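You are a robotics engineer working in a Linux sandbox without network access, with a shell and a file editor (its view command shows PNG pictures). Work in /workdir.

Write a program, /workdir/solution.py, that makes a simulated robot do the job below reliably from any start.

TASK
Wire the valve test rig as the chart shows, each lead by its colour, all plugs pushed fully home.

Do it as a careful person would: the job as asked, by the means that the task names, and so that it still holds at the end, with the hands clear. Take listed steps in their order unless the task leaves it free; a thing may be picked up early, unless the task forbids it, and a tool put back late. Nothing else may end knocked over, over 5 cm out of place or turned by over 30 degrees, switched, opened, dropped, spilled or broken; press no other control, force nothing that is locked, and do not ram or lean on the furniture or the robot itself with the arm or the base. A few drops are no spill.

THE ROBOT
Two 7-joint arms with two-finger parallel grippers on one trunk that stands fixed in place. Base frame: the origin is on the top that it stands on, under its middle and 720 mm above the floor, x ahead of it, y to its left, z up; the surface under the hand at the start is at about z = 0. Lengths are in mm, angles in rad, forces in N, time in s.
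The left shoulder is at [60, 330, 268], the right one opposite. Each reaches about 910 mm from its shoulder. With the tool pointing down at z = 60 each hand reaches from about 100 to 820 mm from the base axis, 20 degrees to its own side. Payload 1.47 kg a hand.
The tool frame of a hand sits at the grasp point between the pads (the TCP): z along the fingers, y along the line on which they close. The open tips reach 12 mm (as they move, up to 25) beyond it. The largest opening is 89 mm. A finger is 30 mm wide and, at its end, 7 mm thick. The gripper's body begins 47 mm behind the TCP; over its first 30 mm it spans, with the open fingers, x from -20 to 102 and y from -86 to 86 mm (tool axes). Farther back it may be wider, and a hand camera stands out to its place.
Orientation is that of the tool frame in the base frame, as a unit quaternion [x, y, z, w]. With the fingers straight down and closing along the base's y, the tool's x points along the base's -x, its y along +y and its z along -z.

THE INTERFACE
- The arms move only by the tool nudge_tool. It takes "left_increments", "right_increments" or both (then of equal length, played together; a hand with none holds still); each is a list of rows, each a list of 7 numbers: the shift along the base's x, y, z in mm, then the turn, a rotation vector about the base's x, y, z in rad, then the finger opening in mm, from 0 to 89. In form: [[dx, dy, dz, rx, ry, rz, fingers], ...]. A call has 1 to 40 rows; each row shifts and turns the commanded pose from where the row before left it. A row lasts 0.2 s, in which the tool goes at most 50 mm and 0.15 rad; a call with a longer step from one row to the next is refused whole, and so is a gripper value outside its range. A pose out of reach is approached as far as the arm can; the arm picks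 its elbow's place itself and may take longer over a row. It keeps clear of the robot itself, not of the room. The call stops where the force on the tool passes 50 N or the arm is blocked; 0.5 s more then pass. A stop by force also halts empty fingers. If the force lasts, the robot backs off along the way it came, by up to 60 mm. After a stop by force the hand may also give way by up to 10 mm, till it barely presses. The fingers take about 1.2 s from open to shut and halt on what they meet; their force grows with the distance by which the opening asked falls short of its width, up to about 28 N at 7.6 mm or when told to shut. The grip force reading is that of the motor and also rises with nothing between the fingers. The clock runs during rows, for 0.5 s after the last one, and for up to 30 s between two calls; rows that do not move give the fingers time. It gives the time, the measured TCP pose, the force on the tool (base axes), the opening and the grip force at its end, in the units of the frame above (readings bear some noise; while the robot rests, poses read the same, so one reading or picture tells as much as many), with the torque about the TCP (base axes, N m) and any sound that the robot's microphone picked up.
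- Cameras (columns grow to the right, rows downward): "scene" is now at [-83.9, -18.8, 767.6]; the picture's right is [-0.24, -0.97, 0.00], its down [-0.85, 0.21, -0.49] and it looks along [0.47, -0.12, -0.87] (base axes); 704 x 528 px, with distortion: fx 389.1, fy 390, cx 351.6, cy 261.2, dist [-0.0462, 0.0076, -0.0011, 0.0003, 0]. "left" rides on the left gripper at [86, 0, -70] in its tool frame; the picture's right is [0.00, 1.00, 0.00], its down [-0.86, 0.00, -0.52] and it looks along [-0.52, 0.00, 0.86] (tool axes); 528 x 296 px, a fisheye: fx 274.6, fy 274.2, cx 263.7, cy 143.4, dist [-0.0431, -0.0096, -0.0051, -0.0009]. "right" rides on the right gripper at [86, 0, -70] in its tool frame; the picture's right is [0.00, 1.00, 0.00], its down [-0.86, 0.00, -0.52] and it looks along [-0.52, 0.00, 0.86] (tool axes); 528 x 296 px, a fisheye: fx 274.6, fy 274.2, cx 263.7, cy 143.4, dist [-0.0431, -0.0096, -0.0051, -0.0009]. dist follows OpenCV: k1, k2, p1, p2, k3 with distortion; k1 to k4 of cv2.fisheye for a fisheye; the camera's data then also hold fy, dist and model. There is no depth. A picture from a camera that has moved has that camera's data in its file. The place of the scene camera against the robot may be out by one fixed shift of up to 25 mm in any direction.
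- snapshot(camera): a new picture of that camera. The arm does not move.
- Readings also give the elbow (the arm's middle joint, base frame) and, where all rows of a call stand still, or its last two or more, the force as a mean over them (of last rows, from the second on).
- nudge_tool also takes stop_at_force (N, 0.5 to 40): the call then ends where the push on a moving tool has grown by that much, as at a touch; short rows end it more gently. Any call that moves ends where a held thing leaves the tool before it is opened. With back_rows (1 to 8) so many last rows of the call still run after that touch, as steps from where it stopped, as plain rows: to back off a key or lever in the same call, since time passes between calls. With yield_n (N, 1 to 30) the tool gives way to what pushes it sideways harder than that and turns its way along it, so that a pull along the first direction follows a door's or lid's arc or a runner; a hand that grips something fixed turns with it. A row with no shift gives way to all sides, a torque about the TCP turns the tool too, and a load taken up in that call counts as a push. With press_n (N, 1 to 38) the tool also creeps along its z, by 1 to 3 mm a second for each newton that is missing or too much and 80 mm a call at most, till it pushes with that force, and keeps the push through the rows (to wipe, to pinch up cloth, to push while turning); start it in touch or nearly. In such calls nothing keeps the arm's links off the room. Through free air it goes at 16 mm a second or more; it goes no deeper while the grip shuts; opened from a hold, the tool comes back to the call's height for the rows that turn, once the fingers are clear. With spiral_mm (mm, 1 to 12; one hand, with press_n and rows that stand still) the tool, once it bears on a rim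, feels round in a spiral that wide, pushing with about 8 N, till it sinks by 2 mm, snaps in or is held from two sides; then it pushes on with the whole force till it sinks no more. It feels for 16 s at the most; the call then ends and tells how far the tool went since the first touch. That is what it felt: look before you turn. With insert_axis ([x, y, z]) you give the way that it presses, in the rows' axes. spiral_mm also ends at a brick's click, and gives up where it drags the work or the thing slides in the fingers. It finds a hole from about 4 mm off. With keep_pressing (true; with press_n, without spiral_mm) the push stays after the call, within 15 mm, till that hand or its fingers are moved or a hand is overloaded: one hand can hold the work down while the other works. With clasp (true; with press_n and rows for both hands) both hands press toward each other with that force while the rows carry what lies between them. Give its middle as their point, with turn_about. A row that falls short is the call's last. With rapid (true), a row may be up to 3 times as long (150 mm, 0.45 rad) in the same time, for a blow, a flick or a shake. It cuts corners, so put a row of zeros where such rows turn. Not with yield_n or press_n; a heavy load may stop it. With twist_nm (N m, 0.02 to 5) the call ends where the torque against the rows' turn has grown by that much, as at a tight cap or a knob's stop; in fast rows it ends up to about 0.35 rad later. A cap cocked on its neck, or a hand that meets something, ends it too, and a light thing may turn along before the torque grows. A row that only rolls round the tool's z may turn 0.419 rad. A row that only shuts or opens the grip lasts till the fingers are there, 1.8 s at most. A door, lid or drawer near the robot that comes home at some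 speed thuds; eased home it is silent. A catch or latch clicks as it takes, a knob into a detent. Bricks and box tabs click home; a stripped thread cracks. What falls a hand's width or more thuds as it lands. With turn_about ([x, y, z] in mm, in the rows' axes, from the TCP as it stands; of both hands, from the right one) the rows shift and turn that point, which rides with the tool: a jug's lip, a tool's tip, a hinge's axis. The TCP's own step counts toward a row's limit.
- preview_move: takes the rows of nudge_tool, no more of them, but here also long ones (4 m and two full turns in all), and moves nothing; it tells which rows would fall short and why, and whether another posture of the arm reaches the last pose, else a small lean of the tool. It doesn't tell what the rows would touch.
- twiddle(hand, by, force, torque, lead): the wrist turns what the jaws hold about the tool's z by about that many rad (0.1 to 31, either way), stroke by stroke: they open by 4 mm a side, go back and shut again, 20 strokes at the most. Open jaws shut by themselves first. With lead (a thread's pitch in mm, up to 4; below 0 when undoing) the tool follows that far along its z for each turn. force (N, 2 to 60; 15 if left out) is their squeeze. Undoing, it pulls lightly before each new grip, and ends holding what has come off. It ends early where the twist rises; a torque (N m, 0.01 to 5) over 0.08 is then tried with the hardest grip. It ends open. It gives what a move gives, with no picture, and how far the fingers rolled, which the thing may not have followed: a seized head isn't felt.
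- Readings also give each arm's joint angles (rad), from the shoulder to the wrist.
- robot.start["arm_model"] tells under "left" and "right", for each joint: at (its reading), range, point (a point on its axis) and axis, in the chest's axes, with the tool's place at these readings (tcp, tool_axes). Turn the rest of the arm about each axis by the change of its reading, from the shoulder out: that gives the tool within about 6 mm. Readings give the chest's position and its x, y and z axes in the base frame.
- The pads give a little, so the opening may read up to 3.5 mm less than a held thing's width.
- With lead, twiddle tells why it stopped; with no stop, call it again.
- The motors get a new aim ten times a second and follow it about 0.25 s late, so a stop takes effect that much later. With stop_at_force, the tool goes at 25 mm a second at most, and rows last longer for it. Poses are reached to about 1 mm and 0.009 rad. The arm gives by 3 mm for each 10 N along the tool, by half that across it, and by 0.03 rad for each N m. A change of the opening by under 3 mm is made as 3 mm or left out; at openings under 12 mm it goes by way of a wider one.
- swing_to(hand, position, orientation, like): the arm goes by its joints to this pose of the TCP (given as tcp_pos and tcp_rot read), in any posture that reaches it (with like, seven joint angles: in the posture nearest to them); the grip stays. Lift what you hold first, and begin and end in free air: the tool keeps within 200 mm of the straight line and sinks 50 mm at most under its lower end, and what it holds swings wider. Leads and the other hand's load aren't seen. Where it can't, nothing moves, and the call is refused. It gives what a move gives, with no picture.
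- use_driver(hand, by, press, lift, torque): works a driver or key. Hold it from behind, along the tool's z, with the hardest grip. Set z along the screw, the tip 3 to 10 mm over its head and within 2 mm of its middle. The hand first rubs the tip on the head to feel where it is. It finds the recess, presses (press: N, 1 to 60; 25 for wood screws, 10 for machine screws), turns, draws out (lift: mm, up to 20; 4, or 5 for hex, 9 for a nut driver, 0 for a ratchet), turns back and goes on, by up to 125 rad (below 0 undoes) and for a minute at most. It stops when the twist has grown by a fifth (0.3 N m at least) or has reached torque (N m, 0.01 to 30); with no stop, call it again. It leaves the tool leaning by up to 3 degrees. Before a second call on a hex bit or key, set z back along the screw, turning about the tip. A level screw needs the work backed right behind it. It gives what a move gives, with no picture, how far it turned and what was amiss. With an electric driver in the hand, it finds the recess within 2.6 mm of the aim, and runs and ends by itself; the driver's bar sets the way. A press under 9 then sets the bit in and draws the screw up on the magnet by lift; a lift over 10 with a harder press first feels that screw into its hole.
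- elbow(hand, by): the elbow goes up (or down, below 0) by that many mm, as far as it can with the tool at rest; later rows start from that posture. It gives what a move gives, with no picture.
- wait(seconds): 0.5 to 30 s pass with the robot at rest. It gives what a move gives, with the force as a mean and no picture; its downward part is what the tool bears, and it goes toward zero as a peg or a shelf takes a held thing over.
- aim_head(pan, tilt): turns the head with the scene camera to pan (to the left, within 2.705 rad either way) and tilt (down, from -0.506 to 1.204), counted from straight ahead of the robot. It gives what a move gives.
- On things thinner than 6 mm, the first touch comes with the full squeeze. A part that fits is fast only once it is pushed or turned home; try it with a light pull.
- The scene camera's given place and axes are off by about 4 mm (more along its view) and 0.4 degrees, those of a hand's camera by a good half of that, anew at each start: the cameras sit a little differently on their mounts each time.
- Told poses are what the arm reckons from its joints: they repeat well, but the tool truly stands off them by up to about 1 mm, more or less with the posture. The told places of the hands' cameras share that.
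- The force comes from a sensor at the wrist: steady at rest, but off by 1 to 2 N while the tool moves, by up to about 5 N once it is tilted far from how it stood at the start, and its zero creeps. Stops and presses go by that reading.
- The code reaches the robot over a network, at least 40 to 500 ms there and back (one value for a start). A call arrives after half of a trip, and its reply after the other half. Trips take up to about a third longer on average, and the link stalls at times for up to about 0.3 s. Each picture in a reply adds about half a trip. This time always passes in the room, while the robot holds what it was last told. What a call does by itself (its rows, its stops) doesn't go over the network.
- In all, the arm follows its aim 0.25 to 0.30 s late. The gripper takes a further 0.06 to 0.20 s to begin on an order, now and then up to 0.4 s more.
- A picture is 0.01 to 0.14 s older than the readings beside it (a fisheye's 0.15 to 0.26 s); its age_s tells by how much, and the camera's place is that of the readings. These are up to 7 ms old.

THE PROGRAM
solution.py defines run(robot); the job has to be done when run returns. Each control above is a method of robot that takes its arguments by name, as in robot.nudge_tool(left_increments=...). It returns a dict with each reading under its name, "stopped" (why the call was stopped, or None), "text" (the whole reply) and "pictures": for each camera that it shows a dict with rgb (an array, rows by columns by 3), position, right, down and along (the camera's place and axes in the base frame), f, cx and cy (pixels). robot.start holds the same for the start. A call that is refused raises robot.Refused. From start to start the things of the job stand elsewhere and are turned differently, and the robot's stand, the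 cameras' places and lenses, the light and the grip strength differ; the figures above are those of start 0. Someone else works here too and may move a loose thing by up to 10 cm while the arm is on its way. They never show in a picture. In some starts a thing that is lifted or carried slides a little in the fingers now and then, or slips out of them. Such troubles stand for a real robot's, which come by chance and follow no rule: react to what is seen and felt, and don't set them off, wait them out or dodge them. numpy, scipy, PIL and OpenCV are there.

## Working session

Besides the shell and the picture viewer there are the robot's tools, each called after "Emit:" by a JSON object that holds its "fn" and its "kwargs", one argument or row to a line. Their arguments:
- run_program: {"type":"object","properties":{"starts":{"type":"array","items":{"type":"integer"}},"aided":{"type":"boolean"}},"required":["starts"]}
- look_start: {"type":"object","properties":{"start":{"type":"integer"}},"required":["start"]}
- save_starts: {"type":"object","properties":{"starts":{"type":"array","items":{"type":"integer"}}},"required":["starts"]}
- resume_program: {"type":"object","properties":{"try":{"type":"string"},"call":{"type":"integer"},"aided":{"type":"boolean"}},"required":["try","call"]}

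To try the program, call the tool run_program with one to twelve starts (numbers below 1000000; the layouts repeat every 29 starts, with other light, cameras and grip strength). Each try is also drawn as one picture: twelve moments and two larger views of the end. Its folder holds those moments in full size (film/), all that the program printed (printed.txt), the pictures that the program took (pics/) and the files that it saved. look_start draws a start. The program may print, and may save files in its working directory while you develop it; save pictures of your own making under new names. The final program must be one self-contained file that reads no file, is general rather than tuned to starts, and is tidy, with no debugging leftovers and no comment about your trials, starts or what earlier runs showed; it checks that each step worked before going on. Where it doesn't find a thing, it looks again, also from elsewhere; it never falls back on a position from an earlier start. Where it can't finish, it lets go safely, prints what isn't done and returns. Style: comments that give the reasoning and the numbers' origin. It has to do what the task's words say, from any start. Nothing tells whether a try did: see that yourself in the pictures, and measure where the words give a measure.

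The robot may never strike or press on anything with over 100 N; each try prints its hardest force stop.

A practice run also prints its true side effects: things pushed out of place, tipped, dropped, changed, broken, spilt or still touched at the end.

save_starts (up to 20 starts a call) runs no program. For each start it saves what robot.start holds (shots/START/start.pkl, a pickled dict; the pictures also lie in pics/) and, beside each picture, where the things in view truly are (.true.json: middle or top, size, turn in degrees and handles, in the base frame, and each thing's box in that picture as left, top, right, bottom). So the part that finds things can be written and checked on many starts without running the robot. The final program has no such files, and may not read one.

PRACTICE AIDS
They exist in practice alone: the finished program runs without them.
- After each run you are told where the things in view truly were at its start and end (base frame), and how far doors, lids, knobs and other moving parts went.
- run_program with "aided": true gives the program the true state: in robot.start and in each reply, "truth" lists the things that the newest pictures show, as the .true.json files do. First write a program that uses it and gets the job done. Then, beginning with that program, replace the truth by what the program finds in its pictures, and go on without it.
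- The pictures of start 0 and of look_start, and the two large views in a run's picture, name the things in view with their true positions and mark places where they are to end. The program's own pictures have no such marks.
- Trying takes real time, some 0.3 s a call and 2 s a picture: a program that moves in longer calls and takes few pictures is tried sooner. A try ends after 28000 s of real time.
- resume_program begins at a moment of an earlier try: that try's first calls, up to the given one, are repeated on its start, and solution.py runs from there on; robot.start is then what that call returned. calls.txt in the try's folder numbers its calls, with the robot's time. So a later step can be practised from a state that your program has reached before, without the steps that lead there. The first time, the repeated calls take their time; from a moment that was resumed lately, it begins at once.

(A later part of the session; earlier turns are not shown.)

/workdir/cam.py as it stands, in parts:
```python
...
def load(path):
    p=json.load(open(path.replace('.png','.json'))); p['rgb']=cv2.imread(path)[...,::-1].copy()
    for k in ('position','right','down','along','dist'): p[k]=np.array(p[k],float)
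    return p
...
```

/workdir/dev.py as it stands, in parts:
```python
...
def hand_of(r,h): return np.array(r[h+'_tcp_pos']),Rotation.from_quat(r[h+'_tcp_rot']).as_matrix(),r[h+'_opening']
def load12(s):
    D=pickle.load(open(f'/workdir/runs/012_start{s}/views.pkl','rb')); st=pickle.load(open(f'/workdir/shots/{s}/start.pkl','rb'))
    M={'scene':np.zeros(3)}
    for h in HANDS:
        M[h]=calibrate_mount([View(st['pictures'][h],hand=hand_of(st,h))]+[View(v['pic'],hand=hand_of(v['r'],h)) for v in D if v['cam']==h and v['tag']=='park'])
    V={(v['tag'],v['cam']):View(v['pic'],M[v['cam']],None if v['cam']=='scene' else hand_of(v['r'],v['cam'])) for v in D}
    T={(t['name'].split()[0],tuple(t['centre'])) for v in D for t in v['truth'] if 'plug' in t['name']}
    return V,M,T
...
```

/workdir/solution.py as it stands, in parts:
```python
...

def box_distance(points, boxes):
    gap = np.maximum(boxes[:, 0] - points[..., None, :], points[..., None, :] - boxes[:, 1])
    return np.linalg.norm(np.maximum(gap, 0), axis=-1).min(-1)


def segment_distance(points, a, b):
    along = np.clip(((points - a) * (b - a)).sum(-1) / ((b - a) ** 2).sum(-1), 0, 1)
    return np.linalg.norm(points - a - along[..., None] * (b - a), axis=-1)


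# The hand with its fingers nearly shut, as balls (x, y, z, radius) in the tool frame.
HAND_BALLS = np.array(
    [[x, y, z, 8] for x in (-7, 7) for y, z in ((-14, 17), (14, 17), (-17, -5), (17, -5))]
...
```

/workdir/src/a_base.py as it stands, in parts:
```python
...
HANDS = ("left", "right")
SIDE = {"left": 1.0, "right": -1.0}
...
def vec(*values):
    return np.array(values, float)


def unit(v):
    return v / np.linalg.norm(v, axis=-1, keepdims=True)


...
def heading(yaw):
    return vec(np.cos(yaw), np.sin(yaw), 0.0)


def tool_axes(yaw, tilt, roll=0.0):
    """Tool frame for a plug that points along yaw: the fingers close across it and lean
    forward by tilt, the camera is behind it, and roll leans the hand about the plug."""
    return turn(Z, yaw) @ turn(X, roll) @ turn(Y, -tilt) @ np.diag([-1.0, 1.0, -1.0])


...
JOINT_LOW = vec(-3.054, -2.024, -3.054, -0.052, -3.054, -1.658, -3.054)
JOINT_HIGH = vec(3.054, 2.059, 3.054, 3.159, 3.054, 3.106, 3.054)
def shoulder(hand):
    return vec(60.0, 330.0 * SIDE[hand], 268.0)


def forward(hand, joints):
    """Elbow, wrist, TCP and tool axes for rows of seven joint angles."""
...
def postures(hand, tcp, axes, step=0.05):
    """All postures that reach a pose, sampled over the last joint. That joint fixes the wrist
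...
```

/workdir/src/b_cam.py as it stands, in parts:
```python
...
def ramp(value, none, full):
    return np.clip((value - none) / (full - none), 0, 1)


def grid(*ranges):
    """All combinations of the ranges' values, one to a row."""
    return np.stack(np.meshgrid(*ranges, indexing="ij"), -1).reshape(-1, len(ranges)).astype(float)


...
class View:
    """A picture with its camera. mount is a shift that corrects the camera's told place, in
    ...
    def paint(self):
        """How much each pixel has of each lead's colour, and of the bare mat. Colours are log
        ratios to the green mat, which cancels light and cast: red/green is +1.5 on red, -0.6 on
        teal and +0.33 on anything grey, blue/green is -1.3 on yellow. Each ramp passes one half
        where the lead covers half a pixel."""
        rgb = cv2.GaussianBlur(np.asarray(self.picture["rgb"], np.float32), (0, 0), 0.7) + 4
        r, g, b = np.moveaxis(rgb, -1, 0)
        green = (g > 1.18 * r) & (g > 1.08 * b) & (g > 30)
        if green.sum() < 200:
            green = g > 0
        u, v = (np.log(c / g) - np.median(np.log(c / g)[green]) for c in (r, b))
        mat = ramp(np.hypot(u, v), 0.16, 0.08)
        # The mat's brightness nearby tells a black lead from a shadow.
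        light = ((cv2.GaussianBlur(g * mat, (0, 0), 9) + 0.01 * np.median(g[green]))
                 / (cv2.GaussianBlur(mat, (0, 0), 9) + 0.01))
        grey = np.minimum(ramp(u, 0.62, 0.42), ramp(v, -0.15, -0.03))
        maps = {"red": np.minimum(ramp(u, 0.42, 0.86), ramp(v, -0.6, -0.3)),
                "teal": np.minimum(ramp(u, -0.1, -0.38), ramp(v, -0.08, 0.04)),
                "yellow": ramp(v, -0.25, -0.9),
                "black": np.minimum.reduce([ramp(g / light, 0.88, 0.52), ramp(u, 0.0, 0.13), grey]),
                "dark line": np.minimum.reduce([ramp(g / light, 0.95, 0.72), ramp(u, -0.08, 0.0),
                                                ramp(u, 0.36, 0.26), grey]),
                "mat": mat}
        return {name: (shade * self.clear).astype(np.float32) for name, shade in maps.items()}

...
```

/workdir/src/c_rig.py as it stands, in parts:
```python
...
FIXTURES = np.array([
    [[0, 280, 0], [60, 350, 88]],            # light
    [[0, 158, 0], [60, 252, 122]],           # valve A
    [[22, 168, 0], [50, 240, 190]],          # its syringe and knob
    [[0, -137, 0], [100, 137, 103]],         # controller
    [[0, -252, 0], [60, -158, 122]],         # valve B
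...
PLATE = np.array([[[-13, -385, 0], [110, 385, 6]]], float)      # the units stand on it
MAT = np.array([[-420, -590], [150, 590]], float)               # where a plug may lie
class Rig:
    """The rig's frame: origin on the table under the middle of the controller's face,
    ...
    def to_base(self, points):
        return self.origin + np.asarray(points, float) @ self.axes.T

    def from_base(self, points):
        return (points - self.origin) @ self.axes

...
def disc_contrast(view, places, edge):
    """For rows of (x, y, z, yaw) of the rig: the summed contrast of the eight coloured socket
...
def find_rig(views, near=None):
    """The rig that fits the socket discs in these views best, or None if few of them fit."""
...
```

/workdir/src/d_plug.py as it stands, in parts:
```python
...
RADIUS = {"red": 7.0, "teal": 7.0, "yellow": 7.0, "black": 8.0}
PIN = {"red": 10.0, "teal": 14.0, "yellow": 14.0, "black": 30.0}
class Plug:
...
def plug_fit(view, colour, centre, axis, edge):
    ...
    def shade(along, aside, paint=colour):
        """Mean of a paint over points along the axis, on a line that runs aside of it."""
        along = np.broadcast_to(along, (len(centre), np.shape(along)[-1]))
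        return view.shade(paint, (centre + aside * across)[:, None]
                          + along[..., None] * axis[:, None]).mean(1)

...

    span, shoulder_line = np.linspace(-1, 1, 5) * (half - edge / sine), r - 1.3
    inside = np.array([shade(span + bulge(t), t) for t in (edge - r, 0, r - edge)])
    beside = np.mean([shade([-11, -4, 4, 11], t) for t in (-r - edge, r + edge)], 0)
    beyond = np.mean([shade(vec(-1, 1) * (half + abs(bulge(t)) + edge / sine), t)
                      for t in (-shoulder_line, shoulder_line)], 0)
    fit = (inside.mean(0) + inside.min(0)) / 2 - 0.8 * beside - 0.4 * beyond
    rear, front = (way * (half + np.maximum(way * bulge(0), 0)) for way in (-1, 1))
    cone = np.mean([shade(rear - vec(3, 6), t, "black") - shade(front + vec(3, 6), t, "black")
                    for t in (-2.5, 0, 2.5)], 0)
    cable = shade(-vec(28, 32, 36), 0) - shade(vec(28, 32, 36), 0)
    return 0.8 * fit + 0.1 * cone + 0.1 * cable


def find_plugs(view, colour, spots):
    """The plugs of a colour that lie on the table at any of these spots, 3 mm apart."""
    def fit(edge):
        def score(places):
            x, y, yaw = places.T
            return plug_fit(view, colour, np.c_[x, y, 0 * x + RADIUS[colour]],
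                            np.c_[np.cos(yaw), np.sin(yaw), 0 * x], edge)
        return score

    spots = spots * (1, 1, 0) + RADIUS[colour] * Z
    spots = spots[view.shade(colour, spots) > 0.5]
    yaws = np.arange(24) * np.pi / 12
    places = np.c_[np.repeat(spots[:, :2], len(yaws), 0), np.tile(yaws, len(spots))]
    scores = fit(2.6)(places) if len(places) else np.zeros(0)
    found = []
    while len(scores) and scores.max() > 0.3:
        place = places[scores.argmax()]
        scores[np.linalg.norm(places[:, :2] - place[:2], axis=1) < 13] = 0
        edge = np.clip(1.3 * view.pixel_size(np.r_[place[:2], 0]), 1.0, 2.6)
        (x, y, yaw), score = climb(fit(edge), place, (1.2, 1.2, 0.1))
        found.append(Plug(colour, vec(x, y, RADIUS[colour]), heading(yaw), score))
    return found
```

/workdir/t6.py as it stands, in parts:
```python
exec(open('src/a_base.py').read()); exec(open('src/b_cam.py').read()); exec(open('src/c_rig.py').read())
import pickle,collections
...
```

View /workdir/v/m.png

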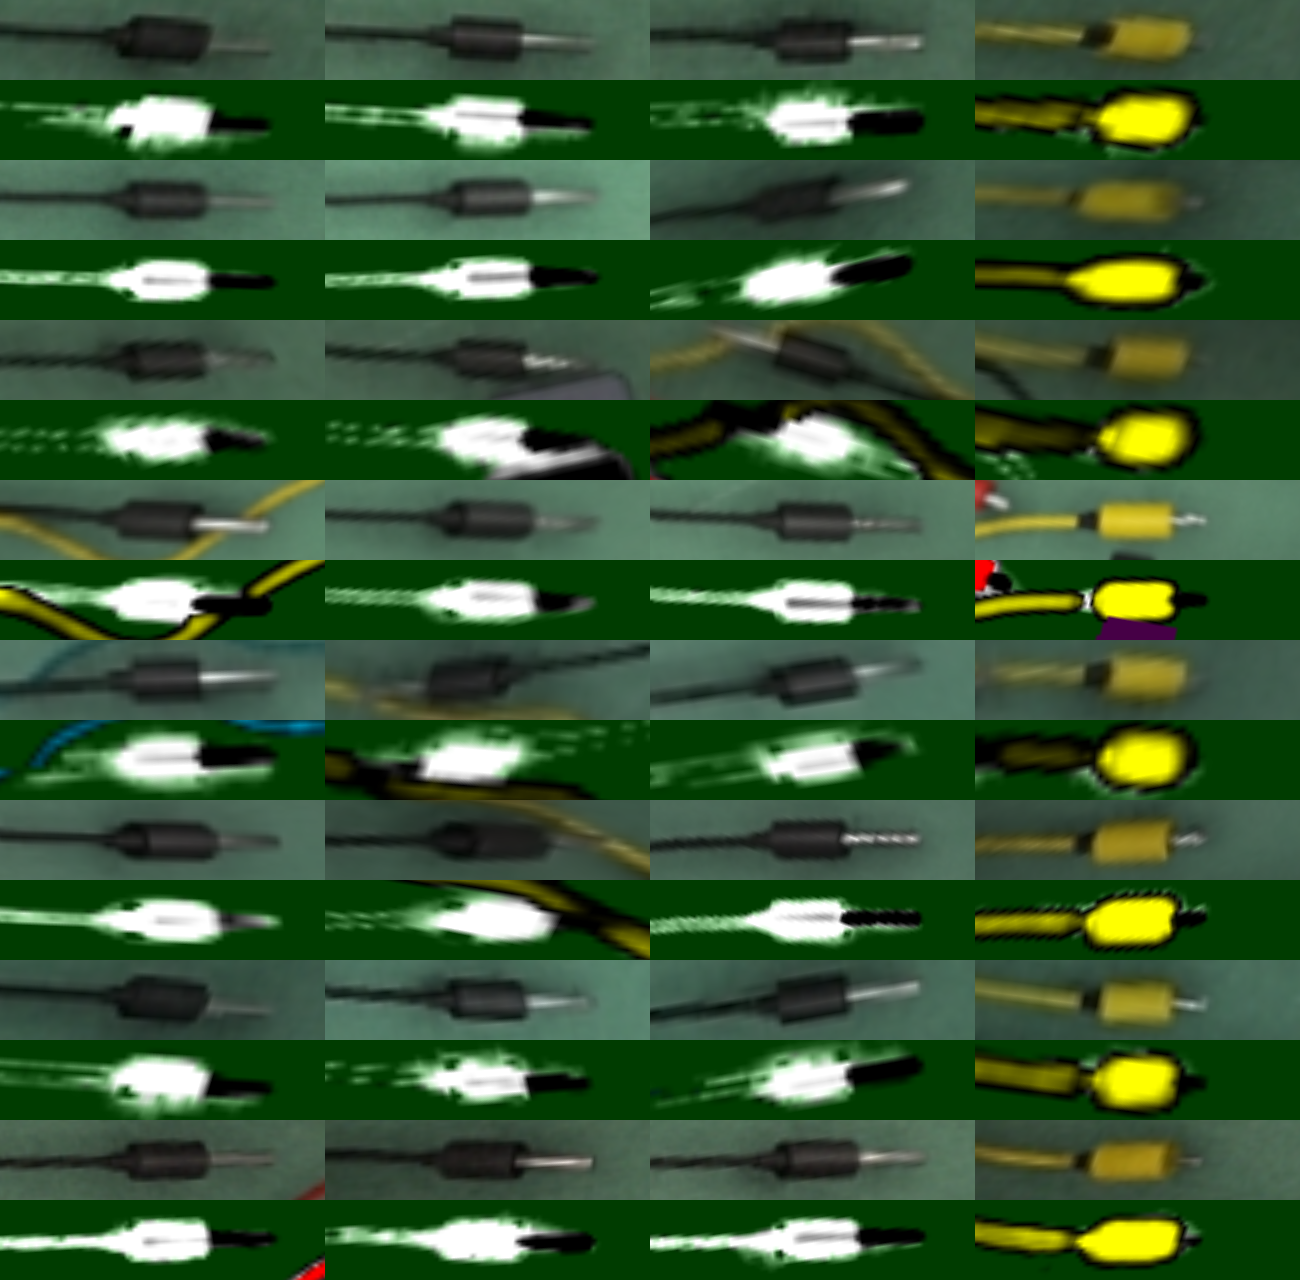

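```bash
cd /workdir && python3 - <<'E'
s=open('src/b_cam.py').read()
a=s.index('        grey = np.minimum(ramp(u, 0.62'); b=s.index('        return {name: (shade')
s=s[:a]+'''        bright, grey = g / light, np.minimum(ramp(u, 0.62, 0.42), ramp(v, -0.15, -0.03))
        maps = {"red": np.minimum(ramp(u, 0.42, 0.86), ramp(v, -0.6, -0.3)),
                "teal": np.minimum(ramp(u, -0.1, -0.38), ramp(v, -0.08, 0.04)),
                "yellow": ramp(bright * (1 - np.exp(v)), 0.2, 0.75) * ramp(u, 0.1, 0.3),
                "black": np.minimum.reduce([ramp(bright, 0.88, 0.52), ramp(u, 0.0, 0.13), grey]),
                "metal": np.minimum.reduce([ramp(bright, 0.6, 0.85), ramp(u, 0.05, 0.17), grey]),
                "mat": mat,
                # A cable seen from afar is too thin to reach its full colour.
                "red cable": np.minimum(ramp(u, 0.35, 0.6), ramp(v, -0.3, -0.15)),
                "teal cable": np.minimum(ramp(u, -0.08, -0.2), ramp(v, -0.04, 0.04)),
                "yellow cable": ramp(v, -0.2, -0.45) * ramp(u, 0.1, 0.25),
                "black cable": np.minimum.reduce([ramp(bright, 0.9, 0.72), ramp(u, -0.04, 0.03),
                                                  ramp(u, 0.45, 0.33), grey])}
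'''+s[b:]
open('src/b_cam.py','w').write(s)
s=open('src/d_plug.py').read()
a=s.index('    cone = np.mean([shade(rear'); b=s.index('def find_plugs')
s=s[:a]+'''    cone = np.mean([shade(rear - vec(3, 6), t, "black") - shade(front + vec(3, 6), t, "black")
                    for t in (-2.5, 0, 2.5)], 0)
    cable = shade(-vec(28, 32, 36), 0, colour + " cable")
    pin = half + PIN[colour] * vec(0.35, 0.6, 0.85)
    pin = shade(pin, 0, "metal") - shade(-pin, 0, "metal")
    return 0.7 * fit + 0.1 * (cone + cable + pin)


'''+s[b:]
s=s.replace('''        found.append(Plug(colour, vec(x, y, RADIUS[colour]), heading(yaw), score))
    return found''','''        found.append(Plug(colour, vec(x, y, RADIUS[colour]), heading(yaw), score))
    # Two fits to the same patch of the picture are one plug.
    kept = []
    for plug in sorted(found, key=lambda plug: -plug.fit):
        sight = unit(plug.centre - view.position)
        if plug.fit > 0.42 and not any(
                segment_distance(*[np.cross(point - other.centre, sight) for point in
                                   (plug.centre, other.tail, other.centre + 20 * other.axis)]) < 11
                for other in kept):
            kept.append(plug)
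    return kept''')
open('src/d_plug.py','w').write(s)
s=open('src/a_base.py').read()
s=s.replace('''def tool_axes(''','''def box_distance(points, boxes):
    """Distance to the nearest of several boxes, each given by its low and high corner."""
    gap = np.maximum(boxes[:, 0] - points[..., None, :], points[..., None, :] - boxes[:, 1])
    return np.linalg.norm(np.maximum(gap, 0), axis=-1).min(-1)


def segment_distance(points, a, b):
    along = np.clip(((points - a) * (b - a)).sum(-1) / (((b - a) ** 2).sum(-1) + 1e-9), 0, 1)
    return np.linalg.norm(points - a - along[..., None] * (b - a), axis=-1)


def tool_axes(''')
open('src/a_base.py','w').write(s)
E
cat > t10.py <<'E'
exec(open('dev.py').read())
R=pickle.load(open('rigs12.pkl','rb'))
ims=[]
for s in range(10):
    V,M,T=load12(s); rig=Rig(*R[s][0]); V['park','scene']=View(V['park','scene'].picture,R[s][1])
    spots=rig.to_base(grid(np.arange(MAT[0,0],MAT[1,0],3),np.arange(MAT[0,1],MAT[1,1],3),[7]))
    spots=spots[box_distance(rig.from_base(spots),PLATE)>4]
    for k in (('park','scene'),('park','left'),('park','right')):
        v=V[k]; t=time.time(); out=[]
        im=np.array(v.picture['rgb']).copy()
        for c in RADIUS:
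            for p in find_plugs(v,c,spots):
                ray=p.centre+unit(v.position-p.centre)*np.arange(5,330,8)[:,None]
                if min(box_distance(rig.from_base(ray),FIXTURES).min(),box_distance(ray,np.array([[[-120,-50,0],[45,50,900]]])).min())<1: continue
                tt=[np.array(x[1]) for x in T if x[0]==c]
                cc=p.centre-p.axis*(24-(38+PIN[c])/2)
                e=min([np.linalg.norm((cc-x)[:2]) for x in tt]+[99])
                out.append(f"{c[0]}{p.fit*100:.0f}"+(f"/{e:.0f}" if e>6 and c!='yellow' else ''))
        print(s,k[1],' '.join(out),round(time.time()-t,1))
E
python3 t10.py
```

```text
0 scene r95 r93 r93 t81 t80 y85 y77 b82 b77 b76 b75 0.7
0 left r95 r88 r87 t80 t72 y68 b76 b73 b66 0.2
0 right r93/6 r91/6 r88 r74/14 t80/6 t59/14 y83 b82/6 b78 b78 b65/9 0.3
1 scene r96 r94 r93 r56 t84 t81 y82 y74 b78 b70 b68 0.6
1 left r95 r90 r89 r74/11 t82 t80 y72 b77 b70/7 0.3
1 right r95 r93 r90 r74 t79 t46 y85 y78 b86 b80 b59 0.3
2 scene r94 r94 r93 r90 t83 t76 y84 y75 b81 b76 b74 b73 0.7
2 left r95 r89 r84 t85 t75 y69 b86 b74 0.2
2 right r96 r94 r86 r76/7 t85 t70/7 y83 b85 b84 b83 b70 0.3
3 scene r91 r91 r90 r89 t79 t76 y79 y71 b71 b69 b67 0.5
3 left r96 r88 r86 t88 t77 y73 b79 b77 b69 0.3
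3 right r96 r92 r92 r80/7 t81 t65/10 y84 b90 b89 b87 b69 0.3
4 scene r89 r89 r89 r87 t79 t73 y68 y68 b72 b66 b63 0.5
4 left r93 r92 r90 r71 t83 t77 y81 y65 b86 b78 b77 b42/7 0.4
4 right r91 r89 r89 r72 t83 t65/6 y78 y75 b90 b82 b51 0.3
5 scene r90 r90 r87 r85 t77 t68 y70 y68 b70 b65 b60 b57 0.5
5 left r96 r91 r84 t86 t77 y77 b85 b80 b73 b62 0.3
5 right r94 r91 r89 r69 t81 t60/6 y77 y72 b83 b81 b77 b57 0.3
6 scene r95 r94 r91/6 t81 t78 y82 y77 b72 b71 b68 b67 0.6
6 left r96 r86 r74 t88 t80 y76 y47 b90 b81 b80 0.4
6 right r95 r91 r73 t82 t59 y83 y72 b86 b84 b83 b70 0.3
7 scene r97 r96 r95 t82 t80 y83 y76 b75 b74 b72 b64 0.6
7 left r96 r89 r85 r51/16 t84 t73 y77 y51 b77 b59/8 0.2
7 right r95 r94 r93 r82 t77 t62 y82 y77 b79 b77 b76 0.3
8 scene r94 r90 r89 r87 t74 t64 y78 y70 b64 b61 b57 b57 0.5
8 left r95 r89 r83 t79 t74 y74 b77 b63 b51/12 0.2
8 right r96 r92 r87 r72 t84 t57 y83 y69 b73 b68 b64 b57 0.2
9 scene r93 r89 r89 r86 t76 t64/7 y74 y69 b71 b59 b54 0.4
9 left r94 r94 r76 t79 t71/6 y79 y61 b86 b83 b80 b61 0.3
9 right r92 r85 r45 t69 y75 y74 b82 b81 b70 0.2
```

```bash
cd /workdir && cat > t12.py <<'E'
exec(open('dev.py').read())
for s in range(29):
    st=pickle.load(open(f'shots/{s}/start.pkl','rb'))
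    v=View(st['pictures']['scene']); H=[View(st['pictures'][h],hand=hand_of(st,h)) for h in HANDS]
    r=find_rig([v]); f=lambda r: None if r is None else np.r_[r.origin[:2],np.degrees(r.yaw)].round(0)
    sc=lambda V,r: r and round(float(sum(disc_contrast(v,np.r_[r.origin,r.yaw][None],4)[0] for v in V)),1)
    r2=find_rig(H)
    print(s,f(r),sc([v],r),f(r2),sc(H,r2),*[np.round(st[h+'_tcp_pos']).astype(int) for h in HANDS],*[np.round(st[h+'_joint angles'],1) for h in HANDS])
E
python3 t12.py
```

```text
0 [ 410. -124.    0.] 6.0 [ 422. -140.   -0.] 3.4 [387  57 321] [ 372 -275  342] [ 0.6 -0.2  0.1  2.   0.   1.4 -2.5] [ 1.3 -0.8 -0.7  2.2 -0.5  1.6 -2.4]
1 [404. -37.  -0.] 5.8 [424. -38.  -0.] 5.0 [430 172 296] [ 359 -156  355] [ 1.4 -0.4 -0.9  2.1 -0.3  1.3 -2.4] [ 1.1 -0.5 -0.4  2.1 -0.2  1.5 -2.4]
2 [ 427. -141.    0.] 6.9 [ 418. -139.    0.] 3.1 [492  90 385] [ 376 -355  316] [ 0.2  0.1  0.4  1.5 -0.   1.6 -2.6] [-0.9 -0.7  0.6  2.3  0.4  1.5  2.7]
3 [ 426. -143.   -0.] 5.1 [ 423. -139.    0.] 6.3 [388  58 314] [ 358 -293  388] [ 0.6 -0.2  0.1  2.   0.   1.3 -2.5] [ 1.3 -0.9 -0.6  2.1 -0.5  1.8 -2.4]
4 [410.   9.  -0.] 5.2 [427.   7.   0.] 2.7 [382 260 322] [462 -12 362] [ 0.7 -0.6 -0.4  2.2 -0.2  1.4 -2.7] [ 0.4  0.1  0.2  1.5 -0.   1.5 -2.4]
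5 [409. -36.  -0.] 4.5 [423. -41.  -0.] 6.8 [362 149 331] [ 371 -125  321] [ 1.1 -0.5 -0.4  2.2 -0.2  1.4 -2.4] [ 1.  -0.4 -0.3  2.1 -0.1  1.4 -2.4]
6 [427. -30.  -0.] 6.5 [421. -37.   1.] 3.6 [357 161 341] [ 366 -140  362] [ 1.1 -0.5 -0.4  2.2 -0.2  1.5 -2.4] [ 1.  -0.4 -0.4  2.  -0.1  1.5 -2.4]
7 [ 373. -140.   -1.] 5.0 [ 374. -139.    0.] 2.9 [320  28 367] [ 469 -410  326] [ 0.6 -0.3  0.2  1.9  0.1  1.5 -2.3] [-1.  -0.3  0.7  2.   0.2  1.4  2.8]
8 [ 425. -135.    0.] 3.6 [ 422. -139.    0.] 4.4 [375 112 369] [ 347 -182  381] [ 0.9 -0.3 -0.2  2.  -0.1  1.5 -2.5] [ 1.1 -0.6 -0.4  2.1 -0.2  1.6 -2.4]
9 [355.  96.   0.] 4.0 None None [337 508 396] [390  41 290] [-0.9 -0.5  0.3  2.   0.1  1.6  2.4] [ 0.8  0.1  0.1  1.8 -0.   1.3 -2.3]
10 [ 315. -197.   -0.] 4.4 [ 319. -187.    0.] 2.1 [390  40 287] [ 226 -695  300] [ 0.6 -0.1  0.1  2.   0.   1.3 -2.4] [-1.3 -0.3  0.1  2.1  0.   1.3  2. ]
11 [413.  17.   0.] 4.3 [422.  15.   0.] 6.7 [391 248 304] [319 -33 366] [ 1.3 -0.7 -0.8  2.2 -0.5  1.5 -2.4] [ 0.8 -0.3  0.1  1.9  0.   1.5 -2.3]
12 [ 419. -133.    0.] 4.2 [ 425. -138.    0.] 4.8 [377 105 352] [ 340 -196  358] [ 0.9 -0.3 -0.2  2.  -0.1  1.4 -2.5] [ 1.1 -0.6 -0.4  2.2 -0.3  1.6 -2.4]
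13 [ 403. -149.    0.] 3.0 [ 423. -142.    0.] 3.5 [386  70 376] [ 342 -192  394] [ 1.1 -0.2 -0.3  1.8 -0.1  1.5 -2.4] [ 1.1 -0.6 -0.4  2.  -0.2  1.7 -2.4]
14 [ 420. -136.    0.] 6.3 [ 424. -138.    0.] 6.8 [385  74 293] [ 374 -273  353] [ 0.7 -0.2 -0.   2.1 -0.   1.3 -2.5] [ 1.3 -0.8 -0.7  2.1 -0.5  1.7 -2.4]
15 [ 417. -132.   -0.] 4.9 [ 423. -137.   -0.] 6.3 [384  76 296] [ 333 -206  384] [ 0.7 -0.2 -0.   2.1 -0.   1.3 -2.5] [ 1.1 -0.7 -0.4  2.1 -0.3  1.7 -2.4]
16 [ 362. -134.    1.] 3.5 None None [389  47 288] [ 372 -276  345] [ 0.6 -0.2  0.1  2.   0.   1.3 -2.4] [ 1.3 -0.8 -0.7  2.2 -0.5  1.6 -2.4]
17 [423. -33.  -0.] 4.5 [420. -37.  -0.] 5.5 [344 188 364] [ 359 -156  372] [ 0.9 -0.6 -0.3  2.1 -0.2  1.5 -2.5] [ 1.1 -0.5 -0.4  2.  -0.2  1.5 -2.4]
18 [ 416. -134.   -1.] 4.8 [ 424. -140.   -0.] 3.6 [381  90 393] [ 408 -219  309] [ 0.8 -0.2 -0.2  1.8 -0.   1.6 -2.5] [ 1.4 -0.6 -0.8  2.2 -0.4  1.4 -2.4]
19 [ 374. -186.    0.] 3.2 None None [387 -55 293] [ 406 -512  307] [ 0.7  0.1  0.2  1.7 -0.   1.3 -2.3] [-1.2 -0.4  0.6  2.1  0.2  1.3  2.5]
20 [412. -84.   0.] 5.7 [419. -89.  -0.] 5.3 [363 148 344] [ 353 -171  379] [ 1.1 -0.5 -0.4  2.1 -0.2  1.5 -2.4] [ 1.1 -0.5 -0.4  2.  -0.2  1.6 -2.4]
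21 [420. -27.   0.] 5.1 [420. -39.   0.] 5.5 [340 193 362] [ 364 -144  324] [ 0.9 -0.6 -0.3  2.2 -0.2  1.6 -2.5] [ 1.1 -0.5 -0.4  2.2 -0.2  1.4 -2.4]
22 [394. -36.  -0.] 4.5 [421. -38.  -0.] 6.8 [327 216 364] [ 360 -153  363] [ 0.9 -0.7 -0.3  2.2 -0.2  1.6 -2.5] [ 1.1 -0.5 -0.4  2.1 -0.2  1.5 -2.4]
23 [ 358. -187.    0.] 3.9 None None [389 -44 315] [ 381 -374  291] [ 0.8  0.1  0.1  1.7 -0.   1.4 -2.3] [-0.9 -0.7  0.6  2.3  0.3  1.4  2.7]
24 [410. -76.  -0.] 4.2 [422. -94.  -0.] 6.9 [363 148 359] [ 357 -162  380] [ 1.2 -0.5 -0.5  2.1 -0.2  1.5 -2.4] [ 1.1 -0.5 -0.4  2.  -0.2  1.6 -2.4]
25 [ 425. -124.   -0.] 4.6 [ 421. -138.    0.] 5.9 [383  82 310] [ 349 -178  392] [ 0.7 -0.2 -0.1  2.1 -0.   1.3 -2.5] [ 1.1 -0.6 -0.4  2.  -0.2  1.6 -2.4]
26 [409. -32.   0.] 4.8 [425. -39.   0.] 4.9 [424 184 295] [ 363 -148  316] [ 0.7 -0.3 -0.3  2.1 -0.1  1.3 -2.7] [ 1.1 -0.5 -0.4  2.2 -0.2  1.4 -2.4]
27 [411. -39.   0.] 6.5 [423. -42.   0.] 6.6 [361 151 376] [ 377 -105  331] [ 1.1 -0.5 -0.4  2.  -0.2  1.6 -2.4] [ 0.9 -0.3 -0.3  2.1 -0.1  1.4 -2.4]
28 [ 396. -134.   -0.] 3.5 [ 420. -140.    0.] 2.6 [391   1 393] [ 385 -379  368] [ 0.7 -0.   0.1  1.6  0.   1.6 -2.4] [-1.  -0.6  0.5  2.1  0.3  1.6  2.7]
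```

```bash
cd /workdir && cat > src/e_plan.py <<'E'


# -------------------------------------------------------------------- clearance and paths

# A pose is (x, y, z, yaw, tilt, roll) of the TCP. Yaw is not wrapped: it also tells how far
# the wrist is wound.

MAST = np.array([[[-130, -52, 0], [48, 52, 900]]], float)      # carries the scene camera

# The hand with its fingers nearly shut, as balls (x, y, z, radius) in the tool frame.
HAND_BALLS = np.array(
    [[x, y * side, z, r] for side in (1, -1) for x, y, z, r in (
        (8, 12, 17, 8), (-8, 12, 17, 8), (8, 18, -5, 9), (-8, 18, -5, 9),      # fingers
        (0, 22, -26, 18), (0, 45, -50, 19.5), (0, 15, -55, 20),                # their links
        (0, 33, -80, 22), (0, 16, -115, 38), (-43, 12, -94, 16))]              # body, connector
    + [[88, 0, -72, 24], [50, 0, -85, 24], [0, 0, -165, 48]], float)           # camera, flange
ARM_RADII = vec(80, 62, 62, 60, 60, 75, 70, 55, 52, 66, 30)


def room_gap(rig, points):
    return np.minimum(box_distance(rig.from_base(points), FIXTURES), box_distance(points, MAST))


def hand_gap(rig, pose):
    """Least distance from the hand to the fixtures, the mast and the arms' columns."""
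    balls = pose[:3] + HAND_BALLS[:, :3] @ tool_axes(*pose[3:]).T
    gap = room_gap(rig, balls)
    for hand in HANDS:
        top = shoulder(hand)
        gap = np.minimum.reduce([gap, segment_distance(balls, top * (1, 1, 0), top) - 75,
                                 np.linalg.norm(balls - top, axis=-1) - 120])
    return (gap - HAND_BALLS[:, 3]).min()


def arm_balls(hand, joints):
    """The middles of ARM_RADII's balls, from the upper arm to the hand's camera. Elbow and
    forearm bulge along the elbow's axis."""
    elbow, wrist, tcp, axes = forward(hand, joints)
    across, near = unit(np.cross(elbow - shoulder(hand), wrist - elbow)), (2 * elbow + wrist) / 3
    on_hand = [tcp + axes @ point for point in (-247 * Z, -160 * Z, -60 * Z, vec(88, 0, -72))]
    return np.stack([(shoulder(hand) + elbow) / 2, elbow + 80 * across, elbow - 80 * across,
                     near + 55 * across, near - 55 * across, (elbow + 2 * wrist) / 3, wrist]
                    + on_hand, 1)


def arm_gap(rig, hand, joints, other):
    """Least distance from an arm's links to the room and to the other arm's balls."""
    balls = arm_balls(hand, joints)
    links = balls[:, :8]
    top = shoulder(hand) * (1, -1, 1)
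    gap = np.minimum.reduce([room_gap(rig, links), links[..., 2] - 40,
                             segment_distance(links, top * (1, 1, 0), top) - 110]) - ARM_RADII[:8]
    apart = np.linalg.norm(balls[:, :, None] - other, axis=-1) - ARM_RADII[:, None] - ARM_RADII
    return np.minimum(gap.min(1), apart.min((1, 2)))


def steps(waypoints):
    """The poses after the first waypoint, close enough for a swing to keep to a straight line."""
    poses = []
    for a, b in zip(waypoints, waypoints[1:]):
        count = int(max(np.linalg.norm((b - a)[:3]) / 70, abs(b - a)[3:].max() / 0.4)) + 1
        poses += list(np.linspace(a, b, count + 1)[1:])
    return poses


def plan_postures(rig, hand, poses, start, other):
    """The cheapest chain of postures from the joint angles start through closely spaced poses,
    or None. Cheap is an upright elbow with room around it, no joint near its end, and little
    joint travel."""
    least = min(0.0, arm_gap(rig, hand, start, other)[0] - 5)
    layers, links, total = [np.atleast_2d(start)], [], np.zeros(1)
    for pose in poses:
        options = postures(hand, pose[:3], tool_axes(*pose[3:]))
        options = options[abs(options[:, 4]) < 1.7]             # swing_to refuses a flipped wrist
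        if not len(options) or hand_gap(rig, pose) < 0:
            return None
        gap = arm_gap(rig, hand, options, other)
        margin = np.minimum(options - JOINT_LOW, JOINT_HIGH - options)
        margin[:, 3] *= 3           # the elbow works close to its end all over this table
        cost = (8 * (np.maximum(0.5 - margin, 0) ** 2).sum(1)
                + ((566 - forward(hand, options)[0][:, 2]) / 120) ** 2
                + 3 * np.maximum(1 - gap / 50, 0) ** 2 + 0.1 * (options[:, [0, 2, 4]] ** 2).sum(1))
        step = abs(options[:, None] - layers[-1])
        way = total + np.where(step.max(2) < 0.75, 3 * (step ** 2).sum(2), np.inf)
        total = np.where(gap > least, way.min(1) + cost, np.inf)
        if not np.isfinite(total.min()):
            return None
        layers.append(options)
        links.append(way.argmin(1))
    index, chain = total.argmin(), []
    for options, link in zip(layers[:0:-1], links[::-1]):
        chain.append(options[index])
        index = link[index]
    return chain[::-1]
E
cat > t13.py <<'E'
exec(open('dev.py').read())
def park(rig,h,dy=400):
    p=vec(280,rig.origin[1]+SIDE[h]*dy,450); a=p-shoulder(h)
    return np.r_[p,np.arctan2(a[1],a[0])+SIDE[h]*0.45,-0.35,0]
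for s in range(29):
    st=pickle.load(open(f'shots/{s}/start.pkl','rb'))
    r=find_rig([View(st['pictures']['scene'])]); rig=Rig(round((r.origin[0]-15)/50)*50+22,round((r.origin[1]-12)/50)*50+12)
    q={h:np.array(st[h+'_joint angles']) for h in HANDS}; out=[]
    for h in sorted(HANDS,key=lambda h:-SIDE[h]*(st[h+'_tcp_pos'][1]-rig.origin[1])):
        o=[x for x in HANDS if x!=h][0]; other=arm_balls(o,q[o])[0]
        p0=np.r_[st[h+'_tcp_pos'],SIDE[h]*2*np.pi*(q[h][6]>0),0,0]; P=park(rig,h)
        W=[p0,np.r_[P[:3],p0[3:]],P] if q[h][6]>0 else [p0,P]
        t=time.time(); S=steps(W); Q=plan_postures(rig,h,S,q[h],other)
        out.append((h[0],len(S),round(arm_gap(rig,h,q[h],other)[0]),Q and round(arm_gap(rig,h,np.array(Q),other).min()),round(min(hand_gap(rig,p) for p in S)),round(np.degrees(P[3])),Q and Q[-1].round(1).tolist()))
        if Q: q[h]=Q[-1]
    if s in (0,1,2,4,7,9,10,19,20,23,28) or any(o[3] is None for o in out): print(s,rig.origin[:2],*out,round(time.time()-t,2))
E
python3 t13.py
```

```text
0 [ 422. -138.] ('l', 4, 105, 128, 106, 9, [0.5, -0.5, -0.2, 1.8, 0.1, 2.1, -2.7]) ('r', 5, 102, 61, 94, -69, [0.3, -0.4, -0.9, 1.6, -0.1, 2.1, -2.4]) 0.04
1 [422. -38.] ('l', 5, 56, 85, 70, 34, [0.6, -0.6, -0.5, 1.8, -0.0, 2.1, -2.4]) ('r', 5, 83, 68, 102, -52, [0.3, -0.5, -0.6, 1.8, -0.1, 2.1, -2.4]) 0.03
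2 [ 422. -138.] ('l', 5, 83, 110, 33, 9, [0.5, -0.5, -0.2, 1.8, 0.1, 2.1, -2.7]) ('r', 17, 1, 34, 91, -69, [-0.2, -0.3, -0.6, 1.6, 0.0, 2.1, -2.6]) 0.08
4 [422.  12.] ('l', 4, 113, 143, 125, 46, [0.2, -0.5, -0.4, 1.8, 0.0, 2.1, -2.5]) ('r', 7, 73, 76, 31, -41, [0.2, -0.5, -0.4, 1.8, 0.0, 2.1, -2.6]) 0.03
7 [ 372. -138.] ('r', 17, 39, 61, 55, -69, [-0.2, -0.3, -0.6, 1.6, 0.0, 2.1, -2.6]) ('l', 4, 104, 132, 105, 9, [0.6, -0.5, -0.3, 1.8, 0.0, 2.1, -2.6]) 0.02
9 [372. 112.] ('l', 15, 73, 68, 187, 65, [-0.0, -0.3, -0.6, 1.7, 0.0, 2.1, -2.6]) ('r', 6, 45, 36, 46, -15, [-0.2, -0.5, 0.2, 1.8, 0.2, 2.1, -2.9]) 0.03
10 [ 322. -188.] ('r', 16, 33, 58, 59, -75, [-0.1, -0.1, -0.8, 1.5, 0.1, 2.1, -2.7]) ('l', 4, 1, 49, 31, -2, [0.7, -0.4, -0.2, 1.8, 0.1, 2.1, -2.7]) 0.02
19 [ 372. -188.] ('r', 16, 88, 58, 91, -75, [-0.1, -0.1, -0.8, 1.5, 0.1, 2.1, -2.7]) ('l', 5, 48, 67, 51, -2, [1.0, -0.4, -0.4, 1.8, 0.0, 2.1, -2.6]) 0.02
20 [422. -88.] ('l', 4, 138, 159, 132, 21, [0.7, -0.6, -0.4, 1.8, -0.0, 2.1, -2.5]) ('r', 5, 125, 66, 97, -61, [0.4, -0.5, -0.7, 1.7, -0.1, 2.1, -2.4]) 0.03
23 [ 372. -188.] ('r', 18, 16, 45, 62, -75, [-0.1, -0.1, -0.8, 1.5, 0.1, 2.1, -2.7]) ('l', 5, 55, 76, 49, -2, [1.0, -0.4, -0.4, 1.8, 0.0, 2.1, -2.6]) 0.02
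28 [ 422. -138.] ('r', 16, 24, 50, 91, -69, [-0.2, -0.3, -0.6, 1.6, 0.0, 2.1, -2.6]) ('l', 5, 92, 113, 97, 9, [0.6, -0.5, -0.3, 1.8, 0.0, 2.1, -2.6]) 0.03
```

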